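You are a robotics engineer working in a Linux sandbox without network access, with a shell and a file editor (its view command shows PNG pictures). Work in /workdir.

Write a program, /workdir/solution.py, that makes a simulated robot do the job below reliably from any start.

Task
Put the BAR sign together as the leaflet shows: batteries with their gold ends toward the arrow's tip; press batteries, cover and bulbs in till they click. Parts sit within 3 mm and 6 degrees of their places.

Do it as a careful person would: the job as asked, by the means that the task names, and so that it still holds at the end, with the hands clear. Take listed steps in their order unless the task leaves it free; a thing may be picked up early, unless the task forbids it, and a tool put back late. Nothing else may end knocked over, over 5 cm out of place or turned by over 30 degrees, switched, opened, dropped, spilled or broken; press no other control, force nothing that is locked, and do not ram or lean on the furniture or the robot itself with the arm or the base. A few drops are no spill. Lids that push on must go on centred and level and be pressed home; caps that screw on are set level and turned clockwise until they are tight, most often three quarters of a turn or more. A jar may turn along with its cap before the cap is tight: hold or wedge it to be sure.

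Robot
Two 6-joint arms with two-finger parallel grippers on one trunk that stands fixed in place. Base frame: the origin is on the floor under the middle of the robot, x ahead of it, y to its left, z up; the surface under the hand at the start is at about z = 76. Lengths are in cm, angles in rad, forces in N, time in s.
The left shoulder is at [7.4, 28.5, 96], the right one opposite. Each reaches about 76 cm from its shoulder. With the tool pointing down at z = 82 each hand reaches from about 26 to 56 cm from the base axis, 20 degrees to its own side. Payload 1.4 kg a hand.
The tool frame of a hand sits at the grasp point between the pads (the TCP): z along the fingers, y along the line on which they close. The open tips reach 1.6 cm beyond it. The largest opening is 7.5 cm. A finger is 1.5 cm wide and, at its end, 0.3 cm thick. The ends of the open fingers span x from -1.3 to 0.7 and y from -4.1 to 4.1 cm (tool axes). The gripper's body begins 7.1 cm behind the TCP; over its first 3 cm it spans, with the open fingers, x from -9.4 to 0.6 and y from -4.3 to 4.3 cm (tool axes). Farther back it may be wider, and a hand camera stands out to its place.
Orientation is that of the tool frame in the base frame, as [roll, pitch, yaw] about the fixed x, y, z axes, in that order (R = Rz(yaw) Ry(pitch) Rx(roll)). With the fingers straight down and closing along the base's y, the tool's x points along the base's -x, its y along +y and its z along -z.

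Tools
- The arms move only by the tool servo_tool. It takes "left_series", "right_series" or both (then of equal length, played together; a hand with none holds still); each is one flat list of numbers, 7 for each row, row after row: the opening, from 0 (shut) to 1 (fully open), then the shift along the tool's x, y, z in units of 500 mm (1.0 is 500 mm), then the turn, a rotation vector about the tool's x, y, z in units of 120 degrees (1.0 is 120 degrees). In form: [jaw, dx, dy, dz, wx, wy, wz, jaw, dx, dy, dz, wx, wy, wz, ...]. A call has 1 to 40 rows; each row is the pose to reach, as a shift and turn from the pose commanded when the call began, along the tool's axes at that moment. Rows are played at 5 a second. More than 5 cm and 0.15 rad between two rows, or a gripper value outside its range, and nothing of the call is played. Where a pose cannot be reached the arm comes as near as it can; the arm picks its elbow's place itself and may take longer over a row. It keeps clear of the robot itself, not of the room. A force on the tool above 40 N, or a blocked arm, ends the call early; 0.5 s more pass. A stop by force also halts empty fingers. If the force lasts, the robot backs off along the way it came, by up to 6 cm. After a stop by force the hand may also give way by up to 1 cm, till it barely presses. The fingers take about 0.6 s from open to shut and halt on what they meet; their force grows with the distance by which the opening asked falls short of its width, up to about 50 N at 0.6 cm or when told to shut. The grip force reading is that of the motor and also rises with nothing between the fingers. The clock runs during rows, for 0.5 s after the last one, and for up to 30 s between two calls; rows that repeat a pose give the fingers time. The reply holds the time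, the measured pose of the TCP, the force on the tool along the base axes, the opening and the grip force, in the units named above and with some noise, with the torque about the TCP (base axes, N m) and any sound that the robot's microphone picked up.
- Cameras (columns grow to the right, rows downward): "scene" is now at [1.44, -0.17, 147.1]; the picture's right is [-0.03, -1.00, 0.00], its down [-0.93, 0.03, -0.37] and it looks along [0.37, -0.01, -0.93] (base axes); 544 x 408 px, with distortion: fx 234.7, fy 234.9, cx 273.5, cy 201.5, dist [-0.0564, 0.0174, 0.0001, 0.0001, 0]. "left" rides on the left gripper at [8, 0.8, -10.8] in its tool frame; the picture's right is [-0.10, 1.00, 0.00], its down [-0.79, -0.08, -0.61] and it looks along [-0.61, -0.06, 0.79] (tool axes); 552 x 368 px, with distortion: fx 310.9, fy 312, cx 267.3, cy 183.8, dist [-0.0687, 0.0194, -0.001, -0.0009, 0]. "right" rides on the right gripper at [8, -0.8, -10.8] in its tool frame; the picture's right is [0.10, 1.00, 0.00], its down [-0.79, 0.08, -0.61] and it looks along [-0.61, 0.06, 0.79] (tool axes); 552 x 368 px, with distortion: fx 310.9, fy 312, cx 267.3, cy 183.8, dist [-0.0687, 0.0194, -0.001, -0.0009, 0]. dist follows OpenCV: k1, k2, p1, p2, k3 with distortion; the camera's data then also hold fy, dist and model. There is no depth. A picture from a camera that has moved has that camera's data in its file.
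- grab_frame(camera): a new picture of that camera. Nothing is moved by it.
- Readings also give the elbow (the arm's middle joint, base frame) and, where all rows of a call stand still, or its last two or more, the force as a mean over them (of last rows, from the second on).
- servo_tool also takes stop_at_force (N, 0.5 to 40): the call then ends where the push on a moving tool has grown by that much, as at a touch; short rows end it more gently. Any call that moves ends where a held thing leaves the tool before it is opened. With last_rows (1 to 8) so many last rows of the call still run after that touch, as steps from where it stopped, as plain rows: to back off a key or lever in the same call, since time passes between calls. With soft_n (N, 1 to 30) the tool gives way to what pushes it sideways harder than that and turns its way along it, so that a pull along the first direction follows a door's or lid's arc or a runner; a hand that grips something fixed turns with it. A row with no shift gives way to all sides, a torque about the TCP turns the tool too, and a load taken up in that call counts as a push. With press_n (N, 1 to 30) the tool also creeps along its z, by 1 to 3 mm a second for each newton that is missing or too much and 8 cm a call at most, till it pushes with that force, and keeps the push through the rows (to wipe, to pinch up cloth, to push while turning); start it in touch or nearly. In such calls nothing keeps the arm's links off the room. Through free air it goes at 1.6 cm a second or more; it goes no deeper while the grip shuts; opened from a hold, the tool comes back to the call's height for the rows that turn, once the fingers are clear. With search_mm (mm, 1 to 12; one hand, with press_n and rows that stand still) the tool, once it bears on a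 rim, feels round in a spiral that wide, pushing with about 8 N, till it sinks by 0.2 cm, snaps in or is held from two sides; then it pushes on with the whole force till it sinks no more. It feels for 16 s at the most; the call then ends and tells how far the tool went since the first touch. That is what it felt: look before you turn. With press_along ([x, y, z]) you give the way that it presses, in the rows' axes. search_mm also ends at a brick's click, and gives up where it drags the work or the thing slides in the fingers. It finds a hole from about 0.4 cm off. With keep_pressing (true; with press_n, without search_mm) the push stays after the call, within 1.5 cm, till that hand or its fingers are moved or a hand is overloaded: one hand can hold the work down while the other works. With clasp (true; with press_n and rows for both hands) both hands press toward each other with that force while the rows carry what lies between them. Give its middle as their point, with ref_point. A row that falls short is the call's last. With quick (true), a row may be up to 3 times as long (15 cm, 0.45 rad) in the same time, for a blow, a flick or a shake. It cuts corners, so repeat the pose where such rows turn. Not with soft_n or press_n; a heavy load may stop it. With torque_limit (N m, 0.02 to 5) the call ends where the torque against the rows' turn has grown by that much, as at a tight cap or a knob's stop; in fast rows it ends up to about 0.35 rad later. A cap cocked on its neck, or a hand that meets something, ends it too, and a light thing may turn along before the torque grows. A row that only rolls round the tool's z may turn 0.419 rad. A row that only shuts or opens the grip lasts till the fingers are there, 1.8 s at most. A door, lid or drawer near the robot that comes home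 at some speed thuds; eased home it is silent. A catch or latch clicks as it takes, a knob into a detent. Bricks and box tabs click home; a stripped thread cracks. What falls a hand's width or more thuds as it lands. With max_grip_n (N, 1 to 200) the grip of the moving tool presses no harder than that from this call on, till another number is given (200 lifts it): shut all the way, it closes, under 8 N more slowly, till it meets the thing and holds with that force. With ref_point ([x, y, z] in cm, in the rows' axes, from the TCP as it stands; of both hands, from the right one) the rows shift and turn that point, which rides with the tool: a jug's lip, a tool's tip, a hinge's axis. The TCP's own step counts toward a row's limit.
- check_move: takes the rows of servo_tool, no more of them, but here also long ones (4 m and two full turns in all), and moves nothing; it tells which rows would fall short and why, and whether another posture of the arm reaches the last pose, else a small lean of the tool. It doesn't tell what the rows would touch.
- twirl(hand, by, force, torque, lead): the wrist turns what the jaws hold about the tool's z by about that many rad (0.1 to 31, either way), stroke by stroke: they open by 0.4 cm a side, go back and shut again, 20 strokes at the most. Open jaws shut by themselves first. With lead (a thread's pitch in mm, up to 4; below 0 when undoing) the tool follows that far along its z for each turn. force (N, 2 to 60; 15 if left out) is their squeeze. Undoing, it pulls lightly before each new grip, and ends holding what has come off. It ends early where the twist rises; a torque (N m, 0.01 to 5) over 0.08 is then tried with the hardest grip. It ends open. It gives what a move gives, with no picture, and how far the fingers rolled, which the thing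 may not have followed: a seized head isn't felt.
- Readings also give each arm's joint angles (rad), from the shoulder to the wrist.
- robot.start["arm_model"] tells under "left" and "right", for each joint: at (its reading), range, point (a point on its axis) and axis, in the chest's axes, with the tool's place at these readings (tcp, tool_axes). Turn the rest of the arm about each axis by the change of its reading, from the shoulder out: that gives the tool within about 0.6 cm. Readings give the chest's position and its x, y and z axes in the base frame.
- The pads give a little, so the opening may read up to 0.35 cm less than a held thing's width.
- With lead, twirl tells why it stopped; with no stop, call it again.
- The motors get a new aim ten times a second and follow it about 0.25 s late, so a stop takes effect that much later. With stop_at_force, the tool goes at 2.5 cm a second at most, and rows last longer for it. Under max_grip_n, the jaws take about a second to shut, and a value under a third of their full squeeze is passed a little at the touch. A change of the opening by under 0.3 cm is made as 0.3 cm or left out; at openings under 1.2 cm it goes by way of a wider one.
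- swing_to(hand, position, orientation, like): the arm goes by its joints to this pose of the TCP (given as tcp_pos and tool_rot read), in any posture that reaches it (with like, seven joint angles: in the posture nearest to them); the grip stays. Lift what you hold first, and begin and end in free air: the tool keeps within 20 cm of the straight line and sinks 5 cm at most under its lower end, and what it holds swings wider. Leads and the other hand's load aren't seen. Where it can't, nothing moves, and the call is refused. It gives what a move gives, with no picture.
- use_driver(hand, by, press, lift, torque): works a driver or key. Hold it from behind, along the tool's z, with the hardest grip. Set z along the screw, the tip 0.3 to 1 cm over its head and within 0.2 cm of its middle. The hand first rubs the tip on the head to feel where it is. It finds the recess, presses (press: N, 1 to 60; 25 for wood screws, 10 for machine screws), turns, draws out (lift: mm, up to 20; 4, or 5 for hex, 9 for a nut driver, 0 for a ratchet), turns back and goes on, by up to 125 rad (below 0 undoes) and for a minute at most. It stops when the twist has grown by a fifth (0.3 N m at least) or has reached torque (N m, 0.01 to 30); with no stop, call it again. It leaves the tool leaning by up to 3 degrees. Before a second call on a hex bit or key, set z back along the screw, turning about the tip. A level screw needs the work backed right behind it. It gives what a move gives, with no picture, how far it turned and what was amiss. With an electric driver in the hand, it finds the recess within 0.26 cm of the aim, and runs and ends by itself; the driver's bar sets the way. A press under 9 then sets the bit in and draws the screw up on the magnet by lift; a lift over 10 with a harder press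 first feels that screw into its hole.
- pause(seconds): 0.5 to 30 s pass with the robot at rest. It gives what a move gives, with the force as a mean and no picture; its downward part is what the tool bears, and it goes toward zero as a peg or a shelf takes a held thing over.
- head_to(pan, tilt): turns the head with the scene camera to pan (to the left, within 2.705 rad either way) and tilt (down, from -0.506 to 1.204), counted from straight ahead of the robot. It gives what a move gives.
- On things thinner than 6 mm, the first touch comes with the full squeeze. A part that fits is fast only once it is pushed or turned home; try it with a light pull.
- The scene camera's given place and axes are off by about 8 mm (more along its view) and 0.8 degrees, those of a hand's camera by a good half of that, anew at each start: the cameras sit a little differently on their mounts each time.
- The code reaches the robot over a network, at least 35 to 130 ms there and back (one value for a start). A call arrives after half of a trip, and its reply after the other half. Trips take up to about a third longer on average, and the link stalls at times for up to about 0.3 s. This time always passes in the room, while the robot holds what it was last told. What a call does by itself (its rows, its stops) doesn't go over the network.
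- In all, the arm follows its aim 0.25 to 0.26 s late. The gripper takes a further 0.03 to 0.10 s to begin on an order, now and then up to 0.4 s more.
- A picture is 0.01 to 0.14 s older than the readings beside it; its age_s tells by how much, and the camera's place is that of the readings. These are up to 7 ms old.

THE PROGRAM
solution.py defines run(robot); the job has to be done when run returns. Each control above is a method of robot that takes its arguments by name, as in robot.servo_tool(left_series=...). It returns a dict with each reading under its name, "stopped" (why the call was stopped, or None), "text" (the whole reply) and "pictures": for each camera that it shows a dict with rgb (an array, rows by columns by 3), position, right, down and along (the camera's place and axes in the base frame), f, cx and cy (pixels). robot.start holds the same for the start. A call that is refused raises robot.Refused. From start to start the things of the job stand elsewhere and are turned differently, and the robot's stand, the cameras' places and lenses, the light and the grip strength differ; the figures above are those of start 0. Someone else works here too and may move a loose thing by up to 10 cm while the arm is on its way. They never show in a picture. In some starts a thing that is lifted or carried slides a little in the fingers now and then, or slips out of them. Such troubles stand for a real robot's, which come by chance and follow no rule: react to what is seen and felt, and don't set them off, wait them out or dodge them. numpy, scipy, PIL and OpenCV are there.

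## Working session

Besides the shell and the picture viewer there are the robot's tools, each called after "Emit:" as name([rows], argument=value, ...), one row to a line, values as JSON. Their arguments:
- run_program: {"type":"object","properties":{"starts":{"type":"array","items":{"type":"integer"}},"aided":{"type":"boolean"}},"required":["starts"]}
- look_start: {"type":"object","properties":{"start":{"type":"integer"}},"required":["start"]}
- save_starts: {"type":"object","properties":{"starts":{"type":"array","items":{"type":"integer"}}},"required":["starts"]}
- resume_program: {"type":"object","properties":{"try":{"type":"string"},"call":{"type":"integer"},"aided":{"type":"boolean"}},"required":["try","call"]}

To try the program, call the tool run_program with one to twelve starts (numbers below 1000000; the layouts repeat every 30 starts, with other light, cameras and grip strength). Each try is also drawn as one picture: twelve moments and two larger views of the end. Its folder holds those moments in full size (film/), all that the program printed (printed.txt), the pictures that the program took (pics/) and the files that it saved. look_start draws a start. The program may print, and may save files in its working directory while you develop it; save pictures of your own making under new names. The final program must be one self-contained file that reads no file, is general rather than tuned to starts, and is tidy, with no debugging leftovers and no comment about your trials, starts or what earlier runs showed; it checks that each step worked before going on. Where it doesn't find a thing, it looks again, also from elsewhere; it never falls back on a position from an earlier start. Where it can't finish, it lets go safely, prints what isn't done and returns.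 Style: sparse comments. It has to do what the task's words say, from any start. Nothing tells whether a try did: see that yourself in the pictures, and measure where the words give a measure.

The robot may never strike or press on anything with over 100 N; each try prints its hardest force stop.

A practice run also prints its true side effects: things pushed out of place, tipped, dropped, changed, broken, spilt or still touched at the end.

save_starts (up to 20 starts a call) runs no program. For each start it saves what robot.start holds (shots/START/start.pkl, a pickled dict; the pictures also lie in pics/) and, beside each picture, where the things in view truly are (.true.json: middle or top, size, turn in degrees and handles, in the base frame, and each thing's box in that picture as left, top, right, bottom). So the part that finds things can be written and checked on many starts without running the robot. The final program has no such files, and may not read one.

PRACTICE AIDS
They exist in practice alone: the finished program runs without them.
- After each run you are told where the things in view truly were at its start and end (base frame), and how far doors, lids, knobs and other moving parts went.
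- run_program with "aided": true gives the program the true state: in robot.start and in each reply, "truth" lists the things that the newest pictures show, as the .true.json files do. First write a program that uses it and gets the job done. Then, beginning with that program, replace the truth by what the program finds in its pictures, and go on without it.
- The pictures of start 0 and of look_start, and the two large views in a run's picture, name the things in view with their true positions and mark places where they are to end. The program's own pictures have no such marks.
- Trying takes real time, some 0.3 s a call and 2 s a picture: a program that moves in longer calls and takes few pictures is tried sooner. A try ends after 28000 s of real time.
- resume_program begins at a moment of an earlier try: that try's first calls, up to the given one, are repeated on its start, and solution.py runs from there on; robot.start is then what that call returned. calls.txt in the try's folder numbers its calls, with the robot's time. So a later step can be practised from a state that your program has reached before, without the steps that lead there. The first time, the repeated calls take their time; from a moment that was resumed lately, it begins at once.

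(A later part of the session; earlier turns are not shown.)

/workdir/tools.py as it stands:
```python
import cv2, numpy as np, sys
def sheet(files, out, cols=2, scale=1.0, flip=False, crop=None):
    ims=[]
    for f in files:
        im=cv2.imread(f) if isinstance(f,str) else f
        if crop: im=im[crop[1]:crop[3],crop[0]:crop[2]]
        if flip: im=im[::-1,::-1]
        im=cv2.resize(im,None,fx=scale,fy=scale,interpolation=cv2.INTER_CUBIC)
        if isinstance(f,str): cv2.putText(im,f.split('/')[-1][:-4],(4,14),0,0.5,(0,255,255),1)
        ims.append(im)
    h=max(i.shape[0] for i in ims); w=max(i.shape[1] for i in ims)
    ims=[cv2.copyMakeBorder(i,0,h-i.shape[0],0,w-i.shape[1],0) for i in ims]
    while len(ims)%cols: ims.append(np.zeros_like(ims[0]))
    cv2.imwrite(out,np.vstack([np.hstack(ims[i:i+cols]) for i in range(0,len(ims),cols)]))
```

```bash
cd /workdir && cat src/a_geometry.py src/b_pictures.py
```

```text
"""Assembles the BAR sign: batteries, cover, letter tiles, white bulbs, yellow bulbs.

Lengths are in cm. Poses are 4x4 matrices; a small motion is a rotation vector followed by a shift.
"""
import itertools

import cv2
import numpy as np
from scipy.spatial.transform import Rotation

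X, Y, Z = np.eye(3)
DOWN = np.diag([-1.0, 1.0, -1.0])
DEG = np.pi / 180


class Trouble(Exception):
    """A step did not work."""


# ---------------------------------------------------------------- geometry

def rot(w):
    return cv2.Rodrigues(np.asarray(w, float))[0]


def rotvec(R):
    return Rotation.from_matrix(R).as_rotvec()


def pose(p=(0, 0, 0), R=np.eye(3)):
    T = np.eye(4)
    T[:3, :3], T[:3, 3] = R, p
    return T


def level(p, yaw=0.0):
    return pose(p, rot(Z * yaw))


def motion(d):
    return pose(d[3:], rot(d[:3]))


def between(A, B):
    D = inv(A) @ B
    return np.r_[rotvec(D[:3, :3]), D[:3, 3]]


def inv(T):
    return np.linalg.inv(T)


def apply(T, P):
    return np.asarray(P, float) @ T[:3, :3].T + T[:3, 3]


def shifted(T, d):
    return pose(d) @ T


def norm(v):
    return np.linalg.norm(v, axis=-1)


def unit(v):
    return v / np.maximum(norm(v), 1e-9)[..., None]


def heading(v):
    return np.arctan2(v[1], v[0])


def slant(T):
    return np.arccos(np.clip(T[2, 2], -1, 1))


def corners(half):
    return np.array(list(itertools.product((-1, 1), repeat=3))) * half


def block(low, high):
    """A box, as (pose, half sizes)."""
    return pose(np.add(low, high) / 2), np.subtract(high, low) / 2


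def carried(T, boxes):
    return [(T @ B, half) for B, half in boxes]


def clearance(P, boxes, most=6.0):
    """Signed distance from each point to the nearest box, capped at most."""
    flat = P.reshape(-1, 3)
    best = np.full(len(flat), most)
    for B, half in boxes:
        near = np.arange(len(flat))
        for k, extent in list(enumerate(np.abs(B[:3, :3]) @ half + most))[::-1]:
            near = near[np.abs(flat[near, k] - B[k, 3]) < extent]
        d = np.abs((flat[near] - B[:3, 3]) @ B[:3, :3]) - half
        best[near] = np.minimum(best[near], norm(np.maximum(d, 0)) + np.minimum(d.max(-1), 0))
    return best.reshape(P.shape[:-1])


def hidden(eye, P, boxes, margin=0.1):
    """Which points lie behind a box, seen from eye. A box does not hide its own surface."""
    out = np.zeros(len(P), bool)
    for B, half in boxes:
        e, Q = (eye - B[:3, 3]) @ B[:3, :3], (P - B[:3, 3]) @ B[:3, :3]
        ray = Q - e + 1e-9
        a, b = (-half - margin - e) / ray, (half + margin - e) / ray
        enter, leave = np.minimum(a, b).max(1), np.maximum(a, b).min(1)
        out |= (enter < leave) & (enter < 1) & (leave > 0) & (np.abs(Q) > half + margin).any(1)
    return out


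# ---------------------------------------------------------------- pictures

# Ranges of log(red/green), log(blue/green) and of the brightest channel.
COLOURS = {
    'red': ((0.54, 3), (-0.25, 0.3), (25, 300)),
    'green': ((-0.55, -0.14), (-0.35, -0.04), (25, 220)),
    'blue': ((-1.2, -0.05), (0.22, 3), (30, 300)),
    'teal': ((-3, -0.42), (-0.1, 0.16), (35, 300)),
    'yellow': ((-0.02, 0.42), (-3, -0.62), (50, 300)),
    'gold': ((-0.04, 0.27), (-1.2, -0.22), (50, 300)),
    'white': ((-0.13, 0.14), (-0.2, 0.1), (135, 300)),
    'cream': ((-0.13, 0.15), (-0.26, 0.08), (110, 300)),
    'black': ((-0.14, 0.17), (-0.14, 0.15), (-50, 125)),
}
# Channel weights whose sum rises outward across each kind of edge on the sign.
CONTRASTS = {'bright': (0, -0.5, -0.5), 'on red': (1, -0.3, -0.3), 'hole': (0.5, 0.5, 0.5)}


class Picture:
    def __init__(self, data):
        self.rgb = cv2.GaussianBlur(np.asarray(data['rgb'], np.float32), (0, 0), 0.7)
        self.focal = np.array([data['f'], data.get('fy', data['f'])])
        self.centre = np.array([data['cx'], data['cy']])
        self.dist = np.array(data.get('dist', np.zeros(5)), float)
        axes = np.array([data['right'], data['down'], data['along']], float).T
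        self.place = pose(data['position'], rot(rotvec(axes)))
        self.free = np.ones(self.rgb.shape[:2], np.float32)
        self.maps = {}

    def project(self, P):
        """Pixels of points given in the camera's frame."""
        x, y = np.moveaxis(P[..., :2] / np.maximum(P[..., 2:], 0.05), -1, 0).clip(-2, 2)
        k1, k2, p1, p2 = self.dist[:4]
        r2 = x * x + y * y
        scale = 1 + k1 * r2 + k2 * r2 * r2
        u = x * scale + 2 * p1 * x * y + p2 * (r2 + 2 * x * x)
        v = y * scale + 2 * p2 * x * y + p1 * (r2 + 2 * y * y)
        return np.stack([u, v], -1) * self.focal + self.centre

    def pixels(self, P):
        return self.project(apply(inv(self.place), P))

    def cover(self, P):
        """Leaves the outline of these camera-frame points out of all searches."""
        hull = cv2.convexHull(np.round(self.project(P)).astype(np.int32))
        cv2.fillConvexPoly(self.free, hull, 0)
        cv2.polylines(self.free, [hull], True, 0, 3)

    def colour(self, name):
        """How well each pixel matches a colour, from 0 to 1."""
        if name not in self.maps:
            r, g, b = np.moveaxis(np.log(self.rgb + 10), -1, 0)
            match = 1
            for value, (low, high), soft in zip((r - g, b - g, self.rgb.max(2)), COLOURS[name], (0.08, 0.08, 30)):
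                match = match * np.clip(0.5 + np.minimum(value - low, high - value) / soft, 0, 1)
            self.maps[name] = match.astype(np.float32)
        return self.maps[name]


def sample(image, uv, how=cv2.INTER_LINEAR):
    flat = np.asarray(uv, np.float32).reshape(-1, uv.shape[-2], 2)
    return cv2.remap(image, flat, None, how).reshape(uv.shape[:-1] + image.shape[2:])


class Mark:
    """Points of a model that show a colour ('on'), that do not ('off'), or beyond whose outline it ends ('around')."""

    def __init__(self, kind, colour, points, normals, weight=1.0):
        self.kind, self.colour, self.weight = kind, colour, weight
        self.points = np.array(points, float)
        self.normals = np.broadcast_to(normals, self.points.shape)

    def match(self, pic, T):
        turn = T[:, :3, :3].transpose(0, 2, 1)
        P, normals = self.points @ turn + T[:, None, :3, 3], self.normals @ turn
        facing = -(unit(P) * normals).sum(-1)
        weight = np.clip(facing, 0, 0.5) + 1e-6
        if self.kind == 'around':
            P, weight = P + normals * (0.15 + 1.6 * P[..., 2:] / pic.focal[0]), np.exp(-(facing / 0.25) ** 2) + 1e-6
        uv = pic.project(P)
        match, free = sample(pic.colour(self.colour), uv), sample(pic.free, uv)
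        match = free * (match if self.kind == 'on' else 1 - match) + (1 - free) * 0.5
        return (match * weight).sum(1) / weight.sum(1)


def likeness(pic, shape, poses):
    """How well the picture shows the shape at each pose, from 0 to 1."""
    T = inv(pic.place) @ poses
    matches = [np.concatenate([mark.match(pic, T[i:i + 2000]) for i in range(0, len(T), 2000)]) for mark in shape.marks]
    return np.average(matches, 0, [mark.weight for mark in shape.marks])


def climb(pic, shape, start, spread, rounds=9, crowd=70):
    """Improves a pose by random steps about the world's axes; returns its likeness and the pose."""
    draw = np.random.default_rng(0)
    spread, best = np.array(spread, float), np.zeros(6)
    for i in range(rounds):
        steps = best + draw.normal(size=(crowd, 6)) * spread * 0.75 ** i
        steps[0] = best
        poses = np.tile(start, (crowd, 1, 1))
        poses[:, :3, :3] = Rotation.from_rotvec(steps[:, :3]).as_matrix() @ start[:3, :3]
        poses[:, :3, 3] += steps[:, 3:]
        scores = likeness(pic, shape, poses)
        order = np.argsort(0.002 * np.square(steps / (spread + 1e-9)).sum(1) - scores)
        best = steps[order[:5]].mean(0) if i < rounds - 2 else steps[order[0]]
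    return scores[order[0]], poses[order[0]]


def search(pic, shape, poses, spread, most=6, apart=1.5):
    """The best of many poses, each improved, as a sorted list of (likeness, pose)."""
    if not len(poses):
        return []
    scores, found = likeness(pic, shape, poses), []
    while len(found) < most and scores.max() > 0.52:
        T = poses[scores.argmax()]
        found.append(climb(pic, shape, T, spread))
        turned = np.einsum('nij,ij->n', poses[:, :3, :3], T[:3, :3]) < 2.4
        scores[(norm(poses[:, :3, 3] - T[:3, 3]) < apart) & ~turned] = 0
    return sorted(found, key=lambda item: -item[0])


# An edge is (kind, points, tangents, outward directions).

def line(kind, a, b, out, spacing=0.6):
    a, b = np.array(a, float), np.array(b, float)
    n = max(1, round(norm(b - a) / spacing))
    return kind, a + np.outer((np.arange(n) + 0.5) / n, b - a), np.tile(unit(b - a), (n, 1)), np.tile(out, (n, 1))


def arc(kind, centre, axis, middle, radius, span=1.3, n=8):
    angles = np.linspace(-span, span, n)[:, None]
    out = np.cos(angles) * middle + np.sin(angles) * np.cross(axis, middle)
    return kind, centre + radius * out, np.cross(axis, out), out


def loop(kind, points, sign=1, spacing=0.6):
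    points = np.array(points, float)
    return [line(kind, a, b, sign * unit(np.cross(b - a, Z)), spacing) for a, b in zip(points, np.roll(points, -1, 0))]


def box_edges(kind, half, bevel, eye):
    """The outline of a box with rounded edges."""
    edges = []
    for k, a, b in itertools.product(range(3), (-1, 1), (-1, 1)):
        along, first, second = np.roll(np.eye(3), -k, 0) * [[1], [a], [b]]
        middle, run = (first + second) * (half - bevel), along * (half - 0.2)
        if (first @ (eye - middle)) * (second @ (eye - middle)) < 0:
            out = unit(np.cross(along, eye - middle))
            out *= np.sign(out @ (first + second))
            edges.append(line(kind, middle + bevel * out - run, middle + bevel * out + run, out, 0.33))
    return edges


def drum_edges(kind, axis, low, high, radius, eye, ends):
    """The sides of a cylinder, and the outline of the ends whose direction along the axis is listed."""
    up = eye - axis * (eye @ axis)
    lean, up = min(0.9, radius / norm(up)), unit(up)
    edges = []
    for s in (-1, 1):
        out = lean * up + s * np.sqrt(1 - lean ** 2) * np.cross(axis, up)
        edges.append(line(kind, low * axis + radius * out, high * axis + radius * out, out, 0.22))
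    for s in ends:
        centre = axis * (high if s > 0 else low)
        edges.append(arc(kind, centre, axis, -up, radius, 1.1) if s * axis @ (eye - centre) > 0 else
                     arc(kind, centre, axis, up, radius, 1.1)[:3] + (np.tile(s * axis, (8, 1)),))
    return edges


def ball_edges(kind, radius, eye):
    view, ratio = unit(eye), radius / norm(eye)
    middle = unit(Z - view * view[2] + 1e-3 * X)
    return [arc(kind, view * radius * ratio, view, middle, radius * np.sqrt(1 - ratio ** 2), 3.06, 44)]


def rectangle(u, half_u, half_v, z):
    return [(u - half_u, -half_v, z), (u + half_u, -half_v, z), (u + half_u, half_v, z), (u - half_u, half_v, z)]


def edge_strength(pic, kind, uv):
    """Edge strength along rows of pixels that run outward in half-pixel steps, less four steps at each end."""
    rgb = sample(pic.rgb, uv, cv2.INTER_CUBIC)
    if kind == 'ridge':
        level_ = rgb[..., 1:].mean(-1)
        sides = np.stack([level_[:, 8:], level_[:, :-8]])
        return level_[:, 4:-4] - (sides.max(0) + sides.mean(0)) / 2
    rise = rgb[:, 5:-3] - rgb[:, 3:-5]
    if kind in CONTRASTS:
        return rise @ np.array(CONTRASTS[kind])
    if kind == 'finger':
        return norm(rise) * (rise.max(-1) > 0)
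    if kind == 'crease':
        return norm(rise)
    match = sample(pic.colour(kind), uv)
    deeper = sample(pic.colour(kind), uv - 5 * (uv[:, 1:2] - uv[:, :1]))
    return norm(rise), 0.1 + np.maximum(match, 0.8 * deeper)[:, :-8] * (1 - 0.8 * match[:, 8:])


def find_edges(pic, T, edges, reach, boxes):
    """Looks for each edge point along its normal. T is the model's pose in the camera's frame."""
    kinds = np.concatenate([[e[0]] * len(e[1]) for e in edges])
    P, along, out = (np.vstack([e[i] for e in edges]) for i in (1, 2, 3))
    uv = pic.project(apply(T, P))
    normal = unit((pic.project(apply(T, P + 0.01 * along)) - uv)[:, ::-1] * (-1, 1))
    normal *= np.sign(((pic.project(apply(T, P + 0.01 * out)) - uv) * normal).sum(1))[:, None]
    seen = sample(pic.free, uv[:, None] + np.array([-2, 0, 2])[:, None] * normal[:, None]).min(1) > 0.99
    seen &= (apply(T, P)[:, 2] > 3) & ~hidden(inv(T)[:3, 3], P, boxes)
    kinds, P, uv, normal = kinds[seen], P[seen], uv[seen], normal[seen]
    steps = np.arange(-reach - 2, reach + 2.01, 0.5)
    offset, found = np.zeros(len(P)), np.zeros(len(P), bool)
    for kind in set(kinds):
        mine = kinds == kind
        track = uv[mine, None] + steps[:, None] * normal[mine, None]
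        strength, weight = edge_strength(pic, kind, track), 1
        if kind in COLOURS:
            strength, weight = strength
        free = sample(pic.free, track)
        score = np.maximum(strength, 0) ** 0.7 * weight * np.exp(-0.7 * (steps[4:-4] / reach) ** 2)
        score *= free[:, 8:] * free[:, :-8]
        peak = (strength[:, 1:-1] >= strength[:, 2:]) & (strength[:, 1:-1] >= strength[:, :-2])
        score = score[:, 1:-1] * peak
        i, rows = score.argmax(1), np.arange(mine.sum())
        a, b, c = (strength[rows, i + k] for k in range(3))
        offset[mine] = steps[i + 5] + 0.25 * (a - c) / np.minimum(a - 2 * b + c, -1e-6)
        found[mine] = score[rows, i] > 1.2
    return P[found], (uv + offset[:, None] * normal)[found], normal[found], len(P)


class Fit:
    """Aligns a model's edges with a picture.

    guess is the model's pose in the world, edges a function of the eye in the model's frame, and
    spread tells how far the guess may be off, as a motion of the frame pivot (given in the world).
    """

    def __init__(self, pic, guess, edges, spread, reaches, boxes=(), pivot=None, start=None):
        pivot = guess if pivot is None else pivot
        before, after = inv(pic.place) @ pivot, inv(pivot) @ guess
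        prior = np.diag(1 / np.square(spread))
        d = np.zeros(6) if start is None else between(pivot, start @ inv(after))
        self.info, self.count, self.share = np.zeros((6, 6)), 0, 0.0
        for reach in reaches:
            T = before @ motion(d) @ after
            P, uv, normal, seen = find_edges(pic, T, edges(inv(T)[:3, 3]), reach, carried(inv(pic.place @ T), boxes))
            if len(P) < 6:
                self.count, self.share = 0, 0.0
                break

            def miss(d):
                return ((pic.project(apply(before @ motion(d) @ after, P)) - uv) * normal).sum(1)

            noise = max(0.35, reach / 5)
            for _ in range(4):
                r = miss(d)
                J = np.array([miss(d + e) - r for e in np.eye(6) * 1e-5]).T / 1e-5
                weighted = J.T / (noise ** 2 + r ** 2) / 3
                self.info = weighted @ J
                d = d - np.linalg.solve(self.info + prior, weighted @ r + prior @ d)
            self.count = int((np.abs(miss(d)) < 0.8).sum())
            self.share = self.count / seen
        self.motion, self.pose = d, pivot @ motion(d) @ after
        self.spread = np.sqrt(np.diag(np.linalg.inv(self.info + prior)))
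```

```bash
cd /workdir && cat src/c_hand.py src/d_kit.py
```

```text
# ---------------------------------------------------------------- the hand (tool frame)

FINGER_Z = np.array([-4.5, -3.5, -2.5, -1.5, -0.5, 0.5, 1.5])
FINGER_FRONT = [0.72, 0.74, 0.71, 0.83, 0.65, 0.73, 0.70]
FINGER_BACK = [-4.6, -3.93, -3.3, -2.67, -2.07, -1.35, -0.4]
FINGER_THICK = [2.07, 1.63, 1.26, 0.70, 0.64, 0.40, 0.24]
TIP = 1.6
FULL = 7.5


def finger_edges(width):
    edges = []
    for s in (-1, 1):
        outer = np.c_[FINGER_FRONT, s * (width / 2 + np.array(FINGER_THICK)), FINGER_Z]
        inner = np.c_[FINGER_BACK, np.full(7, s * width / 2), FINGER_Z][1:]
        edges += [line('finger', a, b, s * Y, 0.25) for a, b in zip(outer, outer[1:])]
        edges += [line('finger', a, b, -s * Y, 0.35) for a, b in zip(inner, inner[1:])]
    return edges


def hand_outlines(width):
    """Convex pieces that cover the hand in its own camera's picture."""
    pieces = [np.array(list(itertools.product((-4, 0.8), (-7, 7), (-8, -6))), float)]
    sections = [(TIP, -0.32, 0.26), (0.5, -1.35, 0.44), (-1.4, -2.65, 0.8), (-4.5, -4.7, 2.15), (-6.3, -6.5, 2.9)]
    for s, pair in itertools.product((-1, 1), zip(sections, sections[1:])):
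        pieces.append(np.array([(x, s * (width / 2 + t), z) for z, back, thick in pair
                                for x in (back, 0.76) for t in (0, thick)]))
    return pieces


def hand_points(width):
    """Balls (x, y, z, radius) that cover the fingers, the gripper's body and the camera."""
    balls = []
    for z in (TIP, 1.1, 0.5, -0.3, -1.3, -2.5, -3.7, -5, -6.3):
        back = np.interp(z, [-6.3, -1.4, 0.5, TIP], [-6.5, -2.65, -1.35, -0.32])
        thick = np.interp(z, [-6.3, -4.5, -1.4, 0.5, TIP], [2.9, 2.15, 0.8, 0.44, 0.26])
        for x in np.linspace(back, 0.74, 3 if z > 0 else 4):
            balls += [(x, s * (width / 2 + t), z, 0) for s in (-1, 1) for t in (0, thick)]
    balls += itertools.product(np.linspace(-8.6, -0.2, 5), np.linspace(-3.5, 3.5, 4), [-7.9], [1.1])
    balls += itertools.product((-7.4, -1.4), (-2.5, 2.5), (-11, -15), [2.6])
    balls += [(8.5, y, -11.45, 1.75) for y in (-0.85, 0.85)] + [(6, 0, -12.5, 1.75), (3, 0, -12.5, 1.75)]
    return np.array(balls, float)


def hand_turn(azimuth, tilt, roll=0.0):
    """The tool's axes with its fingers leaning from straight down toward a compass direction."""
    return rot(Z * azimuth) @ rot(-Y * tilt) @ DOWN @ rot(Z * roll)


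# ---------------------------------------------------------------- the kit
# The sign's frame: x toward the arrow's tip, y toward the letters' tops, z up from the board.

TABLE, BOARD_HEIGHT, TRAY_TOP = 76.0, 1.2, 1.8
FACE, RIM, FRAME_TOP, SOCKET_TOP, HOLDER_TOP = 1.9, 2.69, 2.456, 3.135, 3.28
OUTLINE = np.array([(-17.6, -7.08), (7.7, -7.08), (7.7, -11.02), (18.12, 0), (7.7, 11.02), (7.7, 7.08), (-17.6, 7.08)])
HOLDER, SLOTS = -13.27, (1.49, -1.49)
FRAMES = {'B': -5.8, 'A': -0.41, 'R': 4.99}
SOCKETS = {'white': [(0, 5), (10.2, 0), (0, -5)], 'yellow': [(9.6, 6), (-8.5, 5), (15, 0), (9.6, -6), (-8.5, -5)]}
ALL_SOCKETS = SOCKETS['white'] + SOCKETS['yellow']
LETTERS = {
    'B': [[(-1.16, 0.12), (0.32, 0.12), (0.72, 0.34), (0.91, 0.78), (0.91, 1.16), (0.72, 1.6), (0.32, 1.8), (-1.16, 1.8),
           (-1.16, -1.8), (0.42, -1.8), (0.93, -1.55), (1.15, -1.12), (1.15, -0.58), (0.93, -0.15), (0.32, 0.12)]],
    'A': [[(-1.26, -1.81), (0, 1.81), (1.26, -1.81)], [(-0.86, -0.71), (0.86, -0.71)]],
    'R': [[(-1.15, -1.84), (-1.15, 1.8), (0.41, 1.8), (0.88, 1.57), (1.1, 1.11), (1.1, 0.61), (0.88, 0.17), (0.41, -0.08),
           (-1.15, -0.08)], [(0.05, -0.08), (1.15, -1.84)]],
}


def grid(*values):
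    return np.array(list(itertools.product(*values)), float)


def tube(axis, heights, radius, n=8):
    """Points on a cylinder, and their normals."""
    out = np.array([rot(axis * angle) @ Y for angle in np.arange(n) * 2 * np.pi / n])
    return np.vstack([h * axis + radius * out for h in heights]), np.tile(out, (len(heights), 1))


def box_marks(colour, half):
    sides, rim = [], []
    for k, a, t in itertools.product(range(3), (-1, 1), (-0.6, 0, 0.6)):
        along, first, second = np.roll(np.eye(3), -k, 0) * [[1], [a], [1]]
        sides += [((along * t + first + second * u) * half, first) for u in (-0.5, 0.5)]
        for b, angle in itertools.product((-1, 1), (0.3, 0.785, 1.27)):
            rim.append(((along * t + first + b * second) * half, first * np.cos(angle) + b * second * np.sin(angle)))
    return [Mark('on', colour, *zip(*sides)), Mark('around', colour, *zip(*rim))]


class Board:
    """The green mat with the bulbs' tray. Its origin is the middle of its top."""
    colour, half = 'green', np.array([38.5, 15.0, BOARD_HEIGHT / 2])
    tray = block((13, -14.3, 0), (37, -3.1, TRAY_TOP))
    holes = grid((16, 22, 28, 34), (-11.6, -5.8), [TRAY_TOP])
    solid = [block(-half * (1, 1, 2), half * (1, 1, 0)), tray]

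    def __init__(self):
        _, inside, _, out = (np.vstack(column) for column in zip(*loop('', rectangle(0, 38.5, 15, 0), 1, 3)))
        tray = grid(np.linspace(14, 36, 6), (-13, -8.7, -4), [TRAY_TOP])
        self.marks = [Mark('on', 'green', inside - 0.9 * out, Z), Mark('off', 'green', inside + 0.9 * out, Z),
                      Mark('on', 'green', inside - 2.5 * out, Z), Mark('off', 'green', tray, Z)]

    def edges(self, eye):
        return loop('green', rectangle(0, 38.5, 15, 0), 1, 1.2)


class Sign:
    colour = 'red'

    def __init__(self):
        self.fittings = [block((u - 0.9, v - 0.9, FACE), (u + 0.9, v + 0.9, SOCKET_TOP)) for u, v in ALL_SOCKETS]
        self.fittings += [block((u - 0.2, -2.6, FACE), (u + 0.2, 2.6, HOLDER_TOP)) for u in (HOLDER - 2.76, HOLDER + 2.76)]
        for a, b in zip(OUTLINE, np.roll(OUTLINE, -1, 0)):
            wall = level(np.r_[(a + b) / 2, RIM / 2], heading(b - a))
            self.fittings.append((wall, np.array([norm(b - a) / 2, 0.08, RIM / 2])))
        self.solid = self.fittings + [block((-17.6, -7.08, 0), (10, 7.08, FACE)), block((-8.45, -3.14, 0), (7.63, 3.14, FRAME_TOP)),
                                      block((HOLDER - 2.96, -2.6, 0), (HOLDER + 2.96, 2.6, 2.06)),
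                                      (level((12.5, 0, FACE / 2), np.pi / 4), np.array([3.9, 3.9, FACE / 2]))]
        self.solid += [block((HOLDER + u - 0.25, -2.55, 0), (HOLDER + u + 0.25, 2.55, 2.85)) for u in (-1.6, 1.6)]
        _, rim, _, out = (np.vstack(column) for column in zip(*loop('', np.c_[OUTLINE, np.full(7, FACE)], 1, 1.5)))
        sockets = np.c_[ALL_SOCKETS, np.full(8, 2.6)]
        holder = grid(HOLDER + np.array([-2, 0, 2]), (-1.8, 0, 1.8), [2.3])
        self.marks = [Mark('on', 'red', rim - 1.1 * out + 0.3 * Z, Z), Mark('off', 'red', rim + 1.1 * out + 0.5 * Z, Z),
                      Mark('off', 'red', np.vstack([sockets, holder]), Z)]

    def edges(self, eye):
        edges = loop('ridge', np.c_[OUTLINE, np.full(7, RIM)])
        edges += loop('bright', rectangle(FRAMES['A'], 8.04, 3.14, FRAME_TOP))
        for u in FRAMES.values():
            edges += loop('bright', rectangle(u, 2.235, 2.736, FRAME_TOP), -1)
        for u, v in ALL_SOCKETS:
            near = unit(np.array([eye[0] - u, eye[1] - v, 0]))
            edges += [arc('on red', np.array([u, v, FACE]), Z, near, 0.966),
                      arc('on red', np.array([u, v, SOCKET_TOP]), Z, -near, 0.966),
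                      arc('hole', np.array([u, v, SOCKET_TOP]), Z, -near, 0.62, n=6)]
        for s in (-1, 1):
            z = FACE if s * eye[1] > 2.59 else 2.06
            edges.append(line('on red', (HOLDER - 2.5, s * 2.59, z), (HOLDER + 2.5, s * 2.59, z), s * Y))
            z = FACE if s * (eye[0] - HOLDER) > 2.96 else HOLDER_TOP
            edges.append(line('on red', (HOLDER + s * 2.96, -2.5, z), (HOLDER + s * 2.96, 2.5, z), s * X))
        return edges


class Part:
    """A loose part. rests are the ways it can lie on a surface; twins are the turns that leave it looking the same."""
    pose, sure, fitted = None, False, False
    twins = [np.eye(4)]

    @property
    def solid(self):
        return [(np.eye(4), self.half)]

    @property
    def rests(self):
        return [level(Z * self.half[2], yaw) for yaw in np.arange(16) * np.pi / 8]

    @property
    def hull(self):
        return np.vstack([apply(B, grid(*[(-1, 0, 1)] * 3) * half) for B, half in self.solid])


class Battery(Part):
    """Its x axis points to the gold end."""
    name, colour, half = 'battery', 'blue', np.array([2.5, 0.715, 0.715])

    def __init__(self):
        rim, out = tube(X, (-2, -0.8, 0.5), 0.715, 16)
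        self.marks = [Mark('on', 'blue', *tube(X, (-2.1, -1.3, -0.4, 0.5), 0.6)), Mark('around', 'blue', rim, out),
                      Mark('off', 'blue', [(-3.4, 0, 0), (1.6, 0, 0.5), (2, 0, 0.5)], Z, 0.5),
                      Mark('on', 'gold', *tube(X, (1.4, 1.9), 0.5), 0.4)]

    def edges(self, eye):
        band = arc('blue', 0.96 * X, X, unit(eye * (0, 1, 1)), 0.715, 1.1)[:3] + (np.tile(X, (8, 1)),)
        return (drum_edges('blue', X, -2.5, 0.96, 0.715, eye, [-1]) + [band] +
                drum_edges('crease', X, 0.96, 2.31, 0.715, eye, [1]))


class Cover(Part):
    name, colour, half = 'cover', 'black', np.array([3.33, 2.95, 1.04])
    twins = [np.eye(4), level((0, 0, 0), np.pi)]

    def __init__(self):
        self.marks = box_marks('black', self.half)

    def edges(self, eye):
        return box_edges('black', self.half, 0.04, eye)


class Tile(Part):
    half = np.array([2.2, 2.7, 0.86])
    solid = [block(-half, half + 0.25 * Z)]

    def __init__(self, letter, colour):
        self.name, self.colour = 'tile ' + letter, colour
        strokes = [(np.r_[a, 0.82], np.r_[b, 0.82]) for stroke in LETTERS[letter] for a, b in zip(stroke, stroke[1:])]
        spine = np.vstack([line('', a, b, Z, 0.1)[1] for a, b in strokes])
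        sides = [line('', a, b, s * unit(np.cross(b - a, Z)), 0.3)[1:] for a, b in strokes for s in (-1, 1)]
        P, along, out = (np.vstack(column) for column in zip(*sides))
        alone = norm((P + 0.5 * out)[:, None] - spine).min(1) > 0.44
        self.flanks = P[alone], along[alone], out[alone]
        bare = grid(np.linspace(-1.85, 1.85, 7), np.linspace(-2.35, 2.35, 8), [0.86])
        bare = bare[norm(bare[:, None] - spine).min(1) > 0.55]
        faces, rim = box_marks(colour, self.half - 0.05)
        upright = np.abs(faces.normals[:, 2]) < 0.5
        self.marks = [Mark('on', colour, bare, Z), Mark('off', colour, spine[::4] + 0.1 * Z, Z), rim,
                      Mark('on', colour, faces.points[upright], faces.normals[upright], 0.4)]

    def edges(self, eye):
        edges = box_edges(self.colour, self.half, 0.2, eye)
        if eye[2] > 2:
            P, along, flat = self.flanks
            out = unit(np.cross(along, eye - P))
            out *= np.sign((out * flat).sum(1))[:, None]
            out = np.where(out[:, 2:] < 0, flat, out)
            edges.append(('bright' if self.colour == 'teal' else 'hole', P + 0.295 * out, along, out))
        return edges


class Bulb(Part):
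    """Its origin is the globe's centre; the stem points along -z."""
    COLLAR, FOOT = -1.77, -2.82
    half = np.array([1.25, 1.25, -FOOT])
    solid = [block((-1.1, -1.1, -1.1), (1.1, 1.1, 1.25)), block((-0.7, -0.7, FOOT), (0.7, 0.7, -1.1))]
    rests = [level(Z * -FOOT)] + [level(Z * 1.25, yaw) @ pose(R=rot(Y * 76 * DEG)) for yaw in np.arange(12) * np.pi / 6]
    twins = [level((0, 0, 0), yaw) for yaw in np.arange(24) * np.pi / 12]

    def __init__(self, colour):
        self.name, self.colour = colour + ' bulb', colour
        out = np.array([rot(Z * 2.4 * i) @ rot(Y * np.arccos(1 - (i + 0.5) / 40)) @ Z for i in range(80)])
        self.marks = [Mark('on', colour, 1.1 * out[:64:2], out[:64:2]), Mark('around', colour, 1.25 * out, out),
                      Mark('on', 'black', *tube(Z, [-1.55], 0.85, 12), 0.3)]

    def edges(self, eye):
        edges = drum_edges('black', Z, self.COLLAR, -1.15, 0.87, eye, [-1])
        edges += drum_edges('crease', Z, self.FOOT, self.COLLAR - 0.3, 0.57, eye, [-1])
        shown = [norm(np.cross(e[1], unit(e[1] - eye))) > 1.35 for e in edges]
        return ball_edges(self.colour, 1.25, eye) + [(e[0],) + tuple(a[m] for a in e[1:]) for e, m in zip(edges, shown)]
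```

```bash
cd /workdir && cat src/e_arm.py dev.py view.py truths.py
```

```text
# ---------------------------------------------------------------- arms

JOINTS = [0, 1, 3, 4, 5, 6]
# Learnt for each arm: six joint offsets, the sag of three joints, the base's shift, the first joint's play.
ERROR_SPREAD = np.array([0.04] * 6 + [0.012] * 3 + [1.5] * 3 + [0.002])
PLAY = np.array([0.0022, 0.0005, 0.0005, 0.0005, 0.001, 0.0005])
STIFFNESS = np.array([6000, 7500, 6500, 1100, 1000, 1000])


class Arm:
    def __init__(self, robot, side):
        self.robot, self.side = robot, side
        start, model = robot.start, robot.start['arm_model'][side]
        chest = pose(start['chest position'], rot(rotvec(np.array(start['chest axes']).T)))
        self.zero, self.limits = np.array(model['at'])[JOINTS], np.array(model['range'])[JOINTS]
        self.points = apply(chest, np.array(model['point'])[JOINTS])
        self.axes = unit(np.array(model['axis'])[JOINTS] @ chest[:3, :3].T)
        self.tool_at_zero = chest @ pose(model['tcp'], rot(rotvec(np.array(model['tool_axes']).T)))
        self.base = self.points[0]
        self.outward = np.sign(self.base[1])
        self.errors, self.sightings = np.zeros(len(ERROR_SPREAD)), []
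        self.local = np.eye(4)
        self.way = np.zeros(6)
        self.trail = np.outer([1, -1], [0.003, 0.007, 0.003, 0.006, 0.005, 0.004])
        self.heard = ''
        self.note(start)
        self.command, self.aim, self.astray = self.read, self.q, False
        self.opening = self.width
        self.mount = inv(self.read) @ Picture(start['pictures'][side]).place

    def note(self, reply):
        turn = Rotation.from_euler('xyz', reply[self.side + '_tool_rot']).as_matrix()
        self.read = pose(reply[self.side + '_tcp_pos'], turn)
        self.q = self.inverse(self.read[None], np.array(reply[self.side + '_joint angles'])[JOINTS], False)[0][0]
        self.width = reply[self.side + '_width']
        self.force = np.array(reply[self.side + '_contact_force'])

    def chain(self, q):
        """Tool poses, joint points and joint axes for rows of joint angles."""
        T, points, axes = np.tile(np.eye(4), (len(q), 1, 1)), [], []
        for point, axis, angle in zip(self.points, self.axes, (q - self.zero).T):
            points.append(T[:, :3, :3] @ point + T[:, :3, 3])
            axes.append(T[:, :3, :3] @ axis)
            link = np.tile(np.eye(4), (len(q), 1, 1))
            link[:, :3, :3] = Rotation.from_rotvec(np.outer(angle, axis)).as_matrix()
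            link[:, :3, 3] = point - link[:, :3, :3] @ point
            T = T @ link
        return T @ self.tool_at_zero, np.stack(points, 1), np.stack(axes, 1)

    def true_chain(self, q, errors):
        T, points, axes = self.chain(q)
        true = q + errors[:6]
        levers = np.cross(axes[:, 1:4], T[:, None, :3, 3] - points[:, 1:4])[..., 2]
        true[:, 1:4] += errors[6:9] * levers / 40
        T, points, axes = self.chain(true)
        return pose(errors[9:12]) @ T, points + errors[9:12], axes

    def inverse(self, goals, q=None, true=True):
        """Joint angles for tool poses, and how far each set stays inside the joints' ranges."""
        if q is None:
            q = np.tile([0, 0.7, 1.3, 0.8, np.pi / 2, 0], (len(goals), 1))
            for joint, now, wanted in ((0, lambda T: T[:, :3, 3] - self.base, goals[:, :3, 3] - self.base),
                                       (5, lambda T: T[:, :3, 1], goals[:, :3, 1])):
                T, _, axes = self.chain(q)
                turn = np.arctan2(wanted[:, 1], wanted[:, 0]) - np.arctan2(now(T)[:, 1], now(T)[:, 0])
                q[:, joint] += turn * np.sign(axes[:, joint, 2])
        q = np.broadcast_to(q, (len(goals), 6)).copy()
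        busy, miss = np.arange(len(goals)), np.ones(len(goals))
        for _ in range(25):
            T, points, axes = self.true_chain(q[busy], self.errors) if true else self.chain(q[busy])
            turn = rotvec(goals[busy, :3, :3] @ T[:, :3, :3].transpose(0, 2, 1))
            e = np.c_[(goals[busy, :3, 3] - T[:, :3, 3]) / 30, turn]
            Jt = np.concatenate([np.cross(axes, T[:, None, :3, 3] - points) / 30, axes], 2)
            step = np.linalg.solve(Jt @ Jt.transpose(0, 2, 1) + 1e-5 * np.eye(6), Jt @ e[..., None])[..., 0]
            q[busy] += step / np.maximum(1, np.abs(step).max(1) / 0.4)[:, None]
            miss[busy] = np.abs(e).max(1)
            busy = busy[miss[busy] > 5e-5]
            if not len(busy):
                break
        q[:, [0, 5]] = (q[:, [0, 5]] + np.pi) % (2 * np.pi) - np.pi
        margin = np.minimum(q - self.limits[:, 0], self.limits[:, 1] - q)
        return q, np.where(miss < 1e-3, margin.min(1), -1)

    def predicted(self, q, way, errors):
        play = PLAY + np.eye(6)[0] * errors[12]
        return self.true_chain(np.atleast_2d(q - play * way), errors)[0]

    @property
    def tool(self):
        """Where the tool truly is, as far as is known."""
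        return self.local @ self.predicted(self.q, self.way, self.errors)[0]

    def learn(self, tool, info):
        """Refits the arm's errors with one more sighting of the tool's true pose."""
        floor = np.diag(np.square([0.0015] * 3 + [0.05] * 3))
        weight = np.linalg.cholesky(np.linalg.inv(np.linalg.inv(info + 1e-3 * np.eye(6)) + floor)).T
        self.sightings.append((self.q, self.way, tool, weight))
        q, way, seen, weights = (np.array(column) for column in zip(*self.sightings))

        def miss(errors):
            D = inv(seen) @ self.predicted(q, way, errors)
            return (weights @ np.c_[rotvec(D[:, :3, :3]), D[:, :3, 3]][..., None])[..., 0]

        prior = np.diag(1 / ERROR_SPREAD ** 2)
        for _ in range(3):
            r = miss(self.errors)
            J = np.array([(miss(self.errors + e) - r).ravel() for e in np.eye(len(prior)) * 1e-5]).T / 1e-5
            weighted = J.T * np.repeat(1 / (1 + (r ** 2).sum(1) / 40), 6)
            self.errors = self.errors - np.linalg.solve(weighted @ J + prior, weighted @ r.ravel() + prior @ self.errors)

    def play(self, poses, opening=None, **options):
        """Sends commanded poses to the robot and tells whether all of them were played."""
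        self.opening = self.opening if opening is None else float(np.clip(opening, 0, FULL))
        for i in range(0, len(poses), 40):
            moves = [between(self.command, T) for T in poses[i:i + 40]]
            rows = [np.r_[self.opening / FULL, d[3:] / 50, d[:3] / (120 * DEG)] for d in moves]
            reply = self.robot.servo_tool(**{self.side + '_series': np.ravel(rows).tolist()}, **options)
            self.note(reply)
            self.reply = reply
            self.heard += reply.get('heard') or ''
            self.command = poses[i:i + 40][-1]
            if reply['stopped'] or 'press_n' in options:
                self.command, self.aim, self.astray = self.read, self.q, True
                return False
        return True

    def rows(self, aims, pace=1.0):
        rows = []
        for a, b in zip(aims, aims[1:]):
            T = self.chain(np.linspace(a, b, 9))[0]
            d = np.array([between(A, B) for A, B in zip(T, T[1:])])
            n = int(max(norm(d[:, 3:]).max() / 3.2, norm(d[:, :3]).max() / 0.11) * 8 / pace) + 1
            rows += list(self.chain(np.linspace(a, b, n + 1)[1:])[0])
        return rows

    def push(self, force, point, pace=0.4):
        """The joints are springs: aims them beyond where they stand so that a point of the hand pushes with this force."""
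        _, points, axes = self.true_chain(self.q[None], self.errors)
        aim = self.q + np.cross(axes[0], point - points[0]) @ force / STIFFNESS
        rows = self.rows([self.aim, aim], pace)
        if self.play(rows + rows[-1:] * 2):
            self.aim = aim

    def follow(self, path, opening=None, pace=1.0, free=True, **options):
        """Moves through joint angles, leading each joint by as much as it is known to trail."""
        play = PLAY + np.eye(6)[0] * self.errors[12]
        last, way, aims = self.q - play * self.way, self.way, [self.aim]
        for q in path:
            way = np.where(np.abs(q - last) > 4e-4, np.sign(q - last), way)
            lead = np.where(way > 0, self.trail[1], self.trail[0]) * np.abs(way)
            aims.append(q + play * way - lead)
            last = q
        rows = self.rows(aims, pace)
        before = self.q
        done = self.play(rows + rows[-1:], opening, **options)
        self.way = way
        if done:
            self.aim = aims[-1]
            if free and not self.astray:
                moved = (self.q - before) * way > 0.012
                side = (way > 0).astype(int)[moved]
                self.trail[side, moved] += 0.25 * (np.clip(self.q - self.aim, -0.02, 0.02)[moved] - self.trail[side, moved])
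        return done

    def straight(self, goal, opening=None, **options):
        """Moves the tool along a straight line."""
        start = self.tool
        d = between(start, goal)
        n = int(max(norm(d[3:]) / 2.5, norm(d[:3]) / 0.09)) + 1
        goals = np.array([inv(self.local) @ start @ motion(d * (i + 1) / n) for i in range(n)])
        path, margin = self.inverse(goals, self.q)
        if margin.min() < 0:
            raise Trouble('a pose is out of reach')
        return self.follow(path, opening, **options)

    def gaps(self, tools, boxes, width, load=()):
        """How clear of the boxes the hand and the points of its load stay at each pose."""
        balls = np.vstack([hand_points(width)] + [np.c_[P, np.zeros(len(P))] for P in load])
        P = balls[:, :3] @ tools[:, :3, :3].transpose(0, 2, 1) + tools[:, None, :3, 3]
        return (clearance(P, boxes) - balls[:, 3]).min(1)

    def travel(self, goal, boxes, load=(), opening=None):
        """Goes to a pose in free air, arching over whatever is in the way."""
        self.regain()
        self.local = np.eye(4)
        end, margin = self.inverse(goal[None])
        if margin[0] < 0:
            raise Trouble('a pose is out of reach')
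        tools = self.true_chain(np.linspace(self.q, end[0], 9), self.errors)[0]
        length = norm(np.diff(tools[:, :3, 3], axis=0)).sum() + 15 * norm(between(tools[0], goal)[:3])
        share = np.linspace(0, 1, int(length / 3) + 3)
        plain = self.q + np.outer(share, end[0] - self.q)
        tools = self.true_chain(plain, self.errors)[0]
        inward = unit((self.base - tools[:, :3, 3]) * (1, 1, 0))
        ramp = np.minimum(share, 1 - share) * length
        width = max(self.width, opening or 0)
        best = None
        for up, back in ((0, 0), (2, 0), (3, 3), (5, 1), (6, 6), (9, 3), (10, 10), (14, 8), (16, 16)):
            arch = tools.copy()
            arch[:, :3, 3] += (up * Z + back * inward) * np.tanh(1.2 * ramp / (up + 1))[:, None]
            path, margin = self.inverse(arch, plain)
            gaps = self.gaps(arch, boxes, width, load)
            needed = np.minimum(1.8, np.minimum(gaps[0] + 0.2 * share * length, gaps[-1] + 0.2 * (1 - share) * length))
            short = (needed - gaps).max()
            if margin[1:].min() >= 0 and (best is None or short < best[0]):
                best = short, path
                if short < 0.05:
                    break
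        if best is None or best[0] > 1.2:
            raise Trouble('no clear way')
        if not self.follow(best[1][1:], opening) and self.reply['stopped']:
            raise Trouble('the arm was stopped on its way')

    def grip(self, opening, **options):
        self.play([self.command] * 4, opening, **options)

    def regain(self):
        """After a stop the commanded pose is unknown; an absolute move in free air settles it again."""
        if self.astray:
            angles = Rotation.from_matrix(self.read[:3, :3]).as_euler('xyz')
            goal, q = self.read, self.q
            try:
                self.note(self.robot.swing_to(hand=self.side, position=goal[:3, 3].tolist(), orientation=angles.tolist(),
                                              like=np.insert(q, 2, 0).tolist()))
            except self.robot.Refused:
                return
            self.command, self.aim, self.astray = goal, q, False

    def picture(self, mask=True):
        pic = Picture(self.robot.grab_frame(camera=self.side)['pictures'][self.side])
        pic.place = self.tool @ self.mount
        for piece in hand_outlines(self.width) if mask else []:
            pic.cover(apply(inv(self.mount), piece))
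        return pic

    def measure_mount(self):
        """Finds how the camera sits on the hand from the outlines of its open fingers."""
        pic = self.picture(mask=False)
        fit = Fit(pic, self.tool, lambda eye: finger_edges(self.width), [0.004] * 3 + [0.4] * 3,
                  [24, 18, 12, 8, 5, 3, 2], pivot=pic.place)
        if fit.share > 0.7:
            self.mount = inv(fit.pose) @ pic.place
        return fit.share > 0.7


import pickle, sys, os
np.set_printoptions(precision=2, suppress=True, linewidth=200)
class Spy:
    def __init__(s, robot, first=0):
        s.r, s.start, s.Refused, s.log, s.n, s.truth, s.loud = robot, robot.start, robot.Refused, [], first, [], True
    def __getattr__(s, name):
        f = getattr(s.r, name)
        def call(**kw):
            s.n += 1
            o = f(**kw)
            s.log.append((s.n, name, kw, o))
            if o.get('truth'): s.truth = o['truth']
            if s.loud and name != 'grab_frame':
                side = 'left' if 'left_series' in kw or kw.get('hand') == 'left' else 'right'
                extra = {k: v for k, v in o.items() if not k.startswith(('left', 'right', 'chest', 'head', 'text', 'truth', 'pictures', 'stopped in')) and v is not None}
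                if extra.get('stopped'): extra['stopped'] = extra['stopped'].replace('; the commanded pose is now the measured one', ' [reset]')[18:]
                if side + '_mean force' in o and 'press_n' in kw: extra['mean'] = o[side + '_mean force']
                print(s.n, name[:5], side[0], len(kw.get(side + '_series', [])) // 7, {k: v for k, v in kw.items() if 'series' not in k and k not in ('like', 'position', 'orientation', 'press_along')} or '', np.array(o[side + '_tcp_pos']), 'F', np.array(o[side + '_contact_force']), 'w', o[side + '_width'], o[side + '_gripper_force'], extra)
            return o
        return call
    def dump(s): pickle.dump(s.log, open('log.pkl', 'wb'))
    def find(s, name, near=None):
        T = [t for t in s.truth if name in t['name'] and (name != 'battery' or t['name'] == name)]
        if near is not None: T.sort(key=lambda t: norm(np.array(t['centre']) - near))
        return T[0] if T else None
def brief(t): return None if t is None else (t['centre'], t['yaw'], t['tilt'], t['foot_top_z'])
def room(SIGN):
    b = SIGN @ level((20.6, -0.5, 0))
    return [block((20, -90, 60), (110, 90, 76)), (b @ pose((0, 0, -0.6)), np.array([38.5, 15, .6])), (b @ pose((0, 27, 15)), np.array([70, 10, 16.]))]
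def sign_body(SIGN):
    return carried(SIGN, Sign().fittings + [block((-17.6, -7.08, 0), (7.7, 7.08, FACE)), block((-8.5, -3.14, 0), (7.7, 3.14, FRAME_TOP)), (level((8.5, 0, FACE / 2), np.pi / 4), np.array([6.5, 6.5, FACE / 2]))])
def sight(a, SIGN, learn=True, extra=()):
    pic = a.picture()
    f = Fit(pic, SIGN, Sign().edges, [.04] * 3 + [1.2] * 3, [25, 25, 20, 15, 10, 7, 4, 2, 2] if not a.sightings else [12, 8, 5, 3, 2], carried(SIGN, Sign().fittings) + list(extra), pivot=a.tool)
    tool = SIGN @ inv(f.pose) @ a.tool
    print('  sight', a.tool[:3, 3], f.count, round(f.share, 2), 'miss', tool[:3, 3] - a.tool[:3, 3], rotvec(tool[:3, :3] @ a.tool[:3, :3].T) / DEG, 'sd', f.spread[3:])
    if f.share > .55 and f.count > 60:
        if learn: a.learn(inv(a.local) @ tool if 0 else tool, f.info)
        a.local = np.eye(4); a.local = tool @ inv(a.tool)
    pic.place = a.tool @ a.mount
    PICS.append((a.robot.n, a.side, a.tool, a.width, pic.place, a.robot.log[-1][3]))
    return pic
PICS = []
def shot(a):
    pic = a.picture()
    PICS.append((a.robot.n, a.side, a.tool, a.width, pic.place, a.robot.log[-1][3]))
    return pic
def save(name, obj):
    pickle.dump(obj, open(name + '.pkl', 'wb'))
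def arm_state(a): return {k: v for k, v in a.__dict__.items() if k != 'robot'}
def arm_from(robot, state):
    a = Arm.__new__(Arm); a.__dict__.update(state); a.robot = robot; return a
def run(robot):
    spy = Spy(robot, FIRST)
    try: main(spy)
    finally: spy.dump(); save('pics', PICS)
FIRST = 0
import glob
def rundir(n): return glob.glob(f'/workdir/runs/{n:03d}_*')[0]
def restore(r, n, name='arms'):
    k, l, rr = pickle.load(open(f'{rundir(n)}/{name}.pkl', 'rb'))[:3]
    r.n = k
    return arm_from(r, l), arm_from(r, rr)
def keep(r, L, R, name='arms', *more):
    print('KEEP', name, r.n); save(name, (r.n, arm_state(L), arm_state(R)) + more)
def go(a, boxes, p, az, t, roll=0, **kw):
    a.travel(pose(p, hand_turn(az * DEG, t * DEG, roll * DEG)), boxes, **kw)
S0 = level((56, 15.1, 77.2), -np.pi / 2)
def words(a):
    return ' | '.join(l for l in a.reply['text'].split('\n') if not l.startswith(('left_', 'right_', 'chest', 'head', 't:', 'left joints', 'right joints')))
def look(a, pic, shape, guess, spread=(.05, .05, .05, .3, .3, .3), reaches=(12, 8, 5, 3, 2), boxes=()):
    f = Fit(pic, guess, shape.edges, spread, reaches, boxes)
    print('  look', shape.name, f.count, round(f.share, 2), 'moved', f.motion[:3] / DEG, f.motion[3:], 'sd', f.spread[:3] / DEG, f.spread[3:])
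    return f.pose
def rel(seat, T):
    d = between(seat, T); return f'{d[3:]} {d[:3] / DEG}'
def down(a): return (a.tool[:3, :3].T @ -Z).tolist()
from lib import *
import pickle, glob
from tools import sheet
np.set_printoptions(precision=2, suppress=True, linewidth=200)
def rundir(n): return glob.glob(f'/workdir/runs/{n:03d}_*')[0]
def pics(n):
    out=[]
    for k,side,tool,width,place,o in pickle.load(open(rundir(n)+'/pics.pkl','rb')):
        p=Picture(o['pictures'][side]); p.place=place; p.n=k; p.tool=tool; p.width=width; p.raw=np.asarray(o['pictures'][side]['rgb']); p.truth=o.get('truth'); p.side=side
        if side!='scene':
            for piece in hand_outlines(width): p.cover(apply(inv(place)@tool,piece))
        out.append(p)
    return out
def zoom(p,P,half=70,size=700,dots=(),gamma=1.0,flip=True,label=''):
    c=p.pixels(np.array(P,float)) if len(P)==3 else np.array(P,float)
    k=size/(2*half)*(-1 if flip else 1)
    M=np.array([[k,0,size/2-k*c[0]],[0,k,size/2-k*c[1]]])
    im=cv2.warpAffine((255*(p.raw[...,::-1]/255.)**gamma).astype(np.uint8),M,(size,size),flags=cv2.INTER_CUBIC)
    for D,col in dots:
        D=np.array(D,float)
        if not len(D): continue
        for u in (p.pixels(D) if D.shape[1]==3 else D)@M[:,:2].T+M[:,2]:
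            if np.abs(u).max()<5000: cv2.circle(im,tuple(int(a) for a in np.round(u*4)),5,col,-1,cv2.LINE_AA,2)
    cv2.putText(im,f'{p.n} {label}',(4,16),0,.6,(0,255,255),1)
    return im
def boxdots(boxes,step=.1):
    out=[]
    for B,h in boxes:
        C=corners(h)
        for i in range(8):
            for j in (1,2,4):
                if not i&j: out+=list(apply(B,np.linspace(C[i],C[i|j],int(norm(C[i]-C[i|j])/step)+2)))
    return np.array(out)
def edgedots(T,edges): return apply(T,np.vstack([e[1] for e in edges]))
S0=level((56,15.1,77.2),-np.pi/2)
def unzoom(p,P,half,size,xy,flip=True):
    c=p.pixels(np.array(P,float)) if len(P)==3 else np.array(P,float)
    return c+(np.array(xy,float)-size/2)/(size/(2*half)*(-1 if flip else 1))
def tri(obs,x0):
    from scipy.optimize import least_squares
    r=least_squares(lambda x:np.concatenate([p.pixels(x)-uv for p,uv in obs]),x0); return r.x,np.abs(r.fun).max()
import json,glob,numpy as np
def things(n):
    out=[]
    for f in sorted(glob.glob(f'shots/{n}/pics/*.true.json')):
        for t in json.load(open(f))['things']:
            if not any(o['name']==t['name'] and o.get('centre',o.get('top'))==t.get('centre',t.get('top')) for o in out): out.append(t)
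    return out
if __name__=='__main__':
    names=set()
    for n in range(20):
        T=things(n); s=''
        for t in T:
            names.add(t['name'])
            c=t.get('centre')
            if 'tile' in t['name'] or 'cover' in t['name']:
                az=np.degrees(np.arctan2(c[1]+30,c[0]-6))
                s+=f" {t['name'][:5]}({c[0]:.0f},{c[1]:.0f}) r{np.hypot(c[0]-6,c[1]+30):.0f} a{(t['yaw']-az+45)%90-45:.0f} t{t['tilt']}"
            elif t['name']=='battery': s+=f" bat({c[0]:.0f},{c[1]:.0f},{c[2]}) y{t['yaw']:.0f} t{t['tilt']}"
            elif 'sign' in t['name']: s=f" SIGN{c}"+s
        print(n,s)
    print(names)
```

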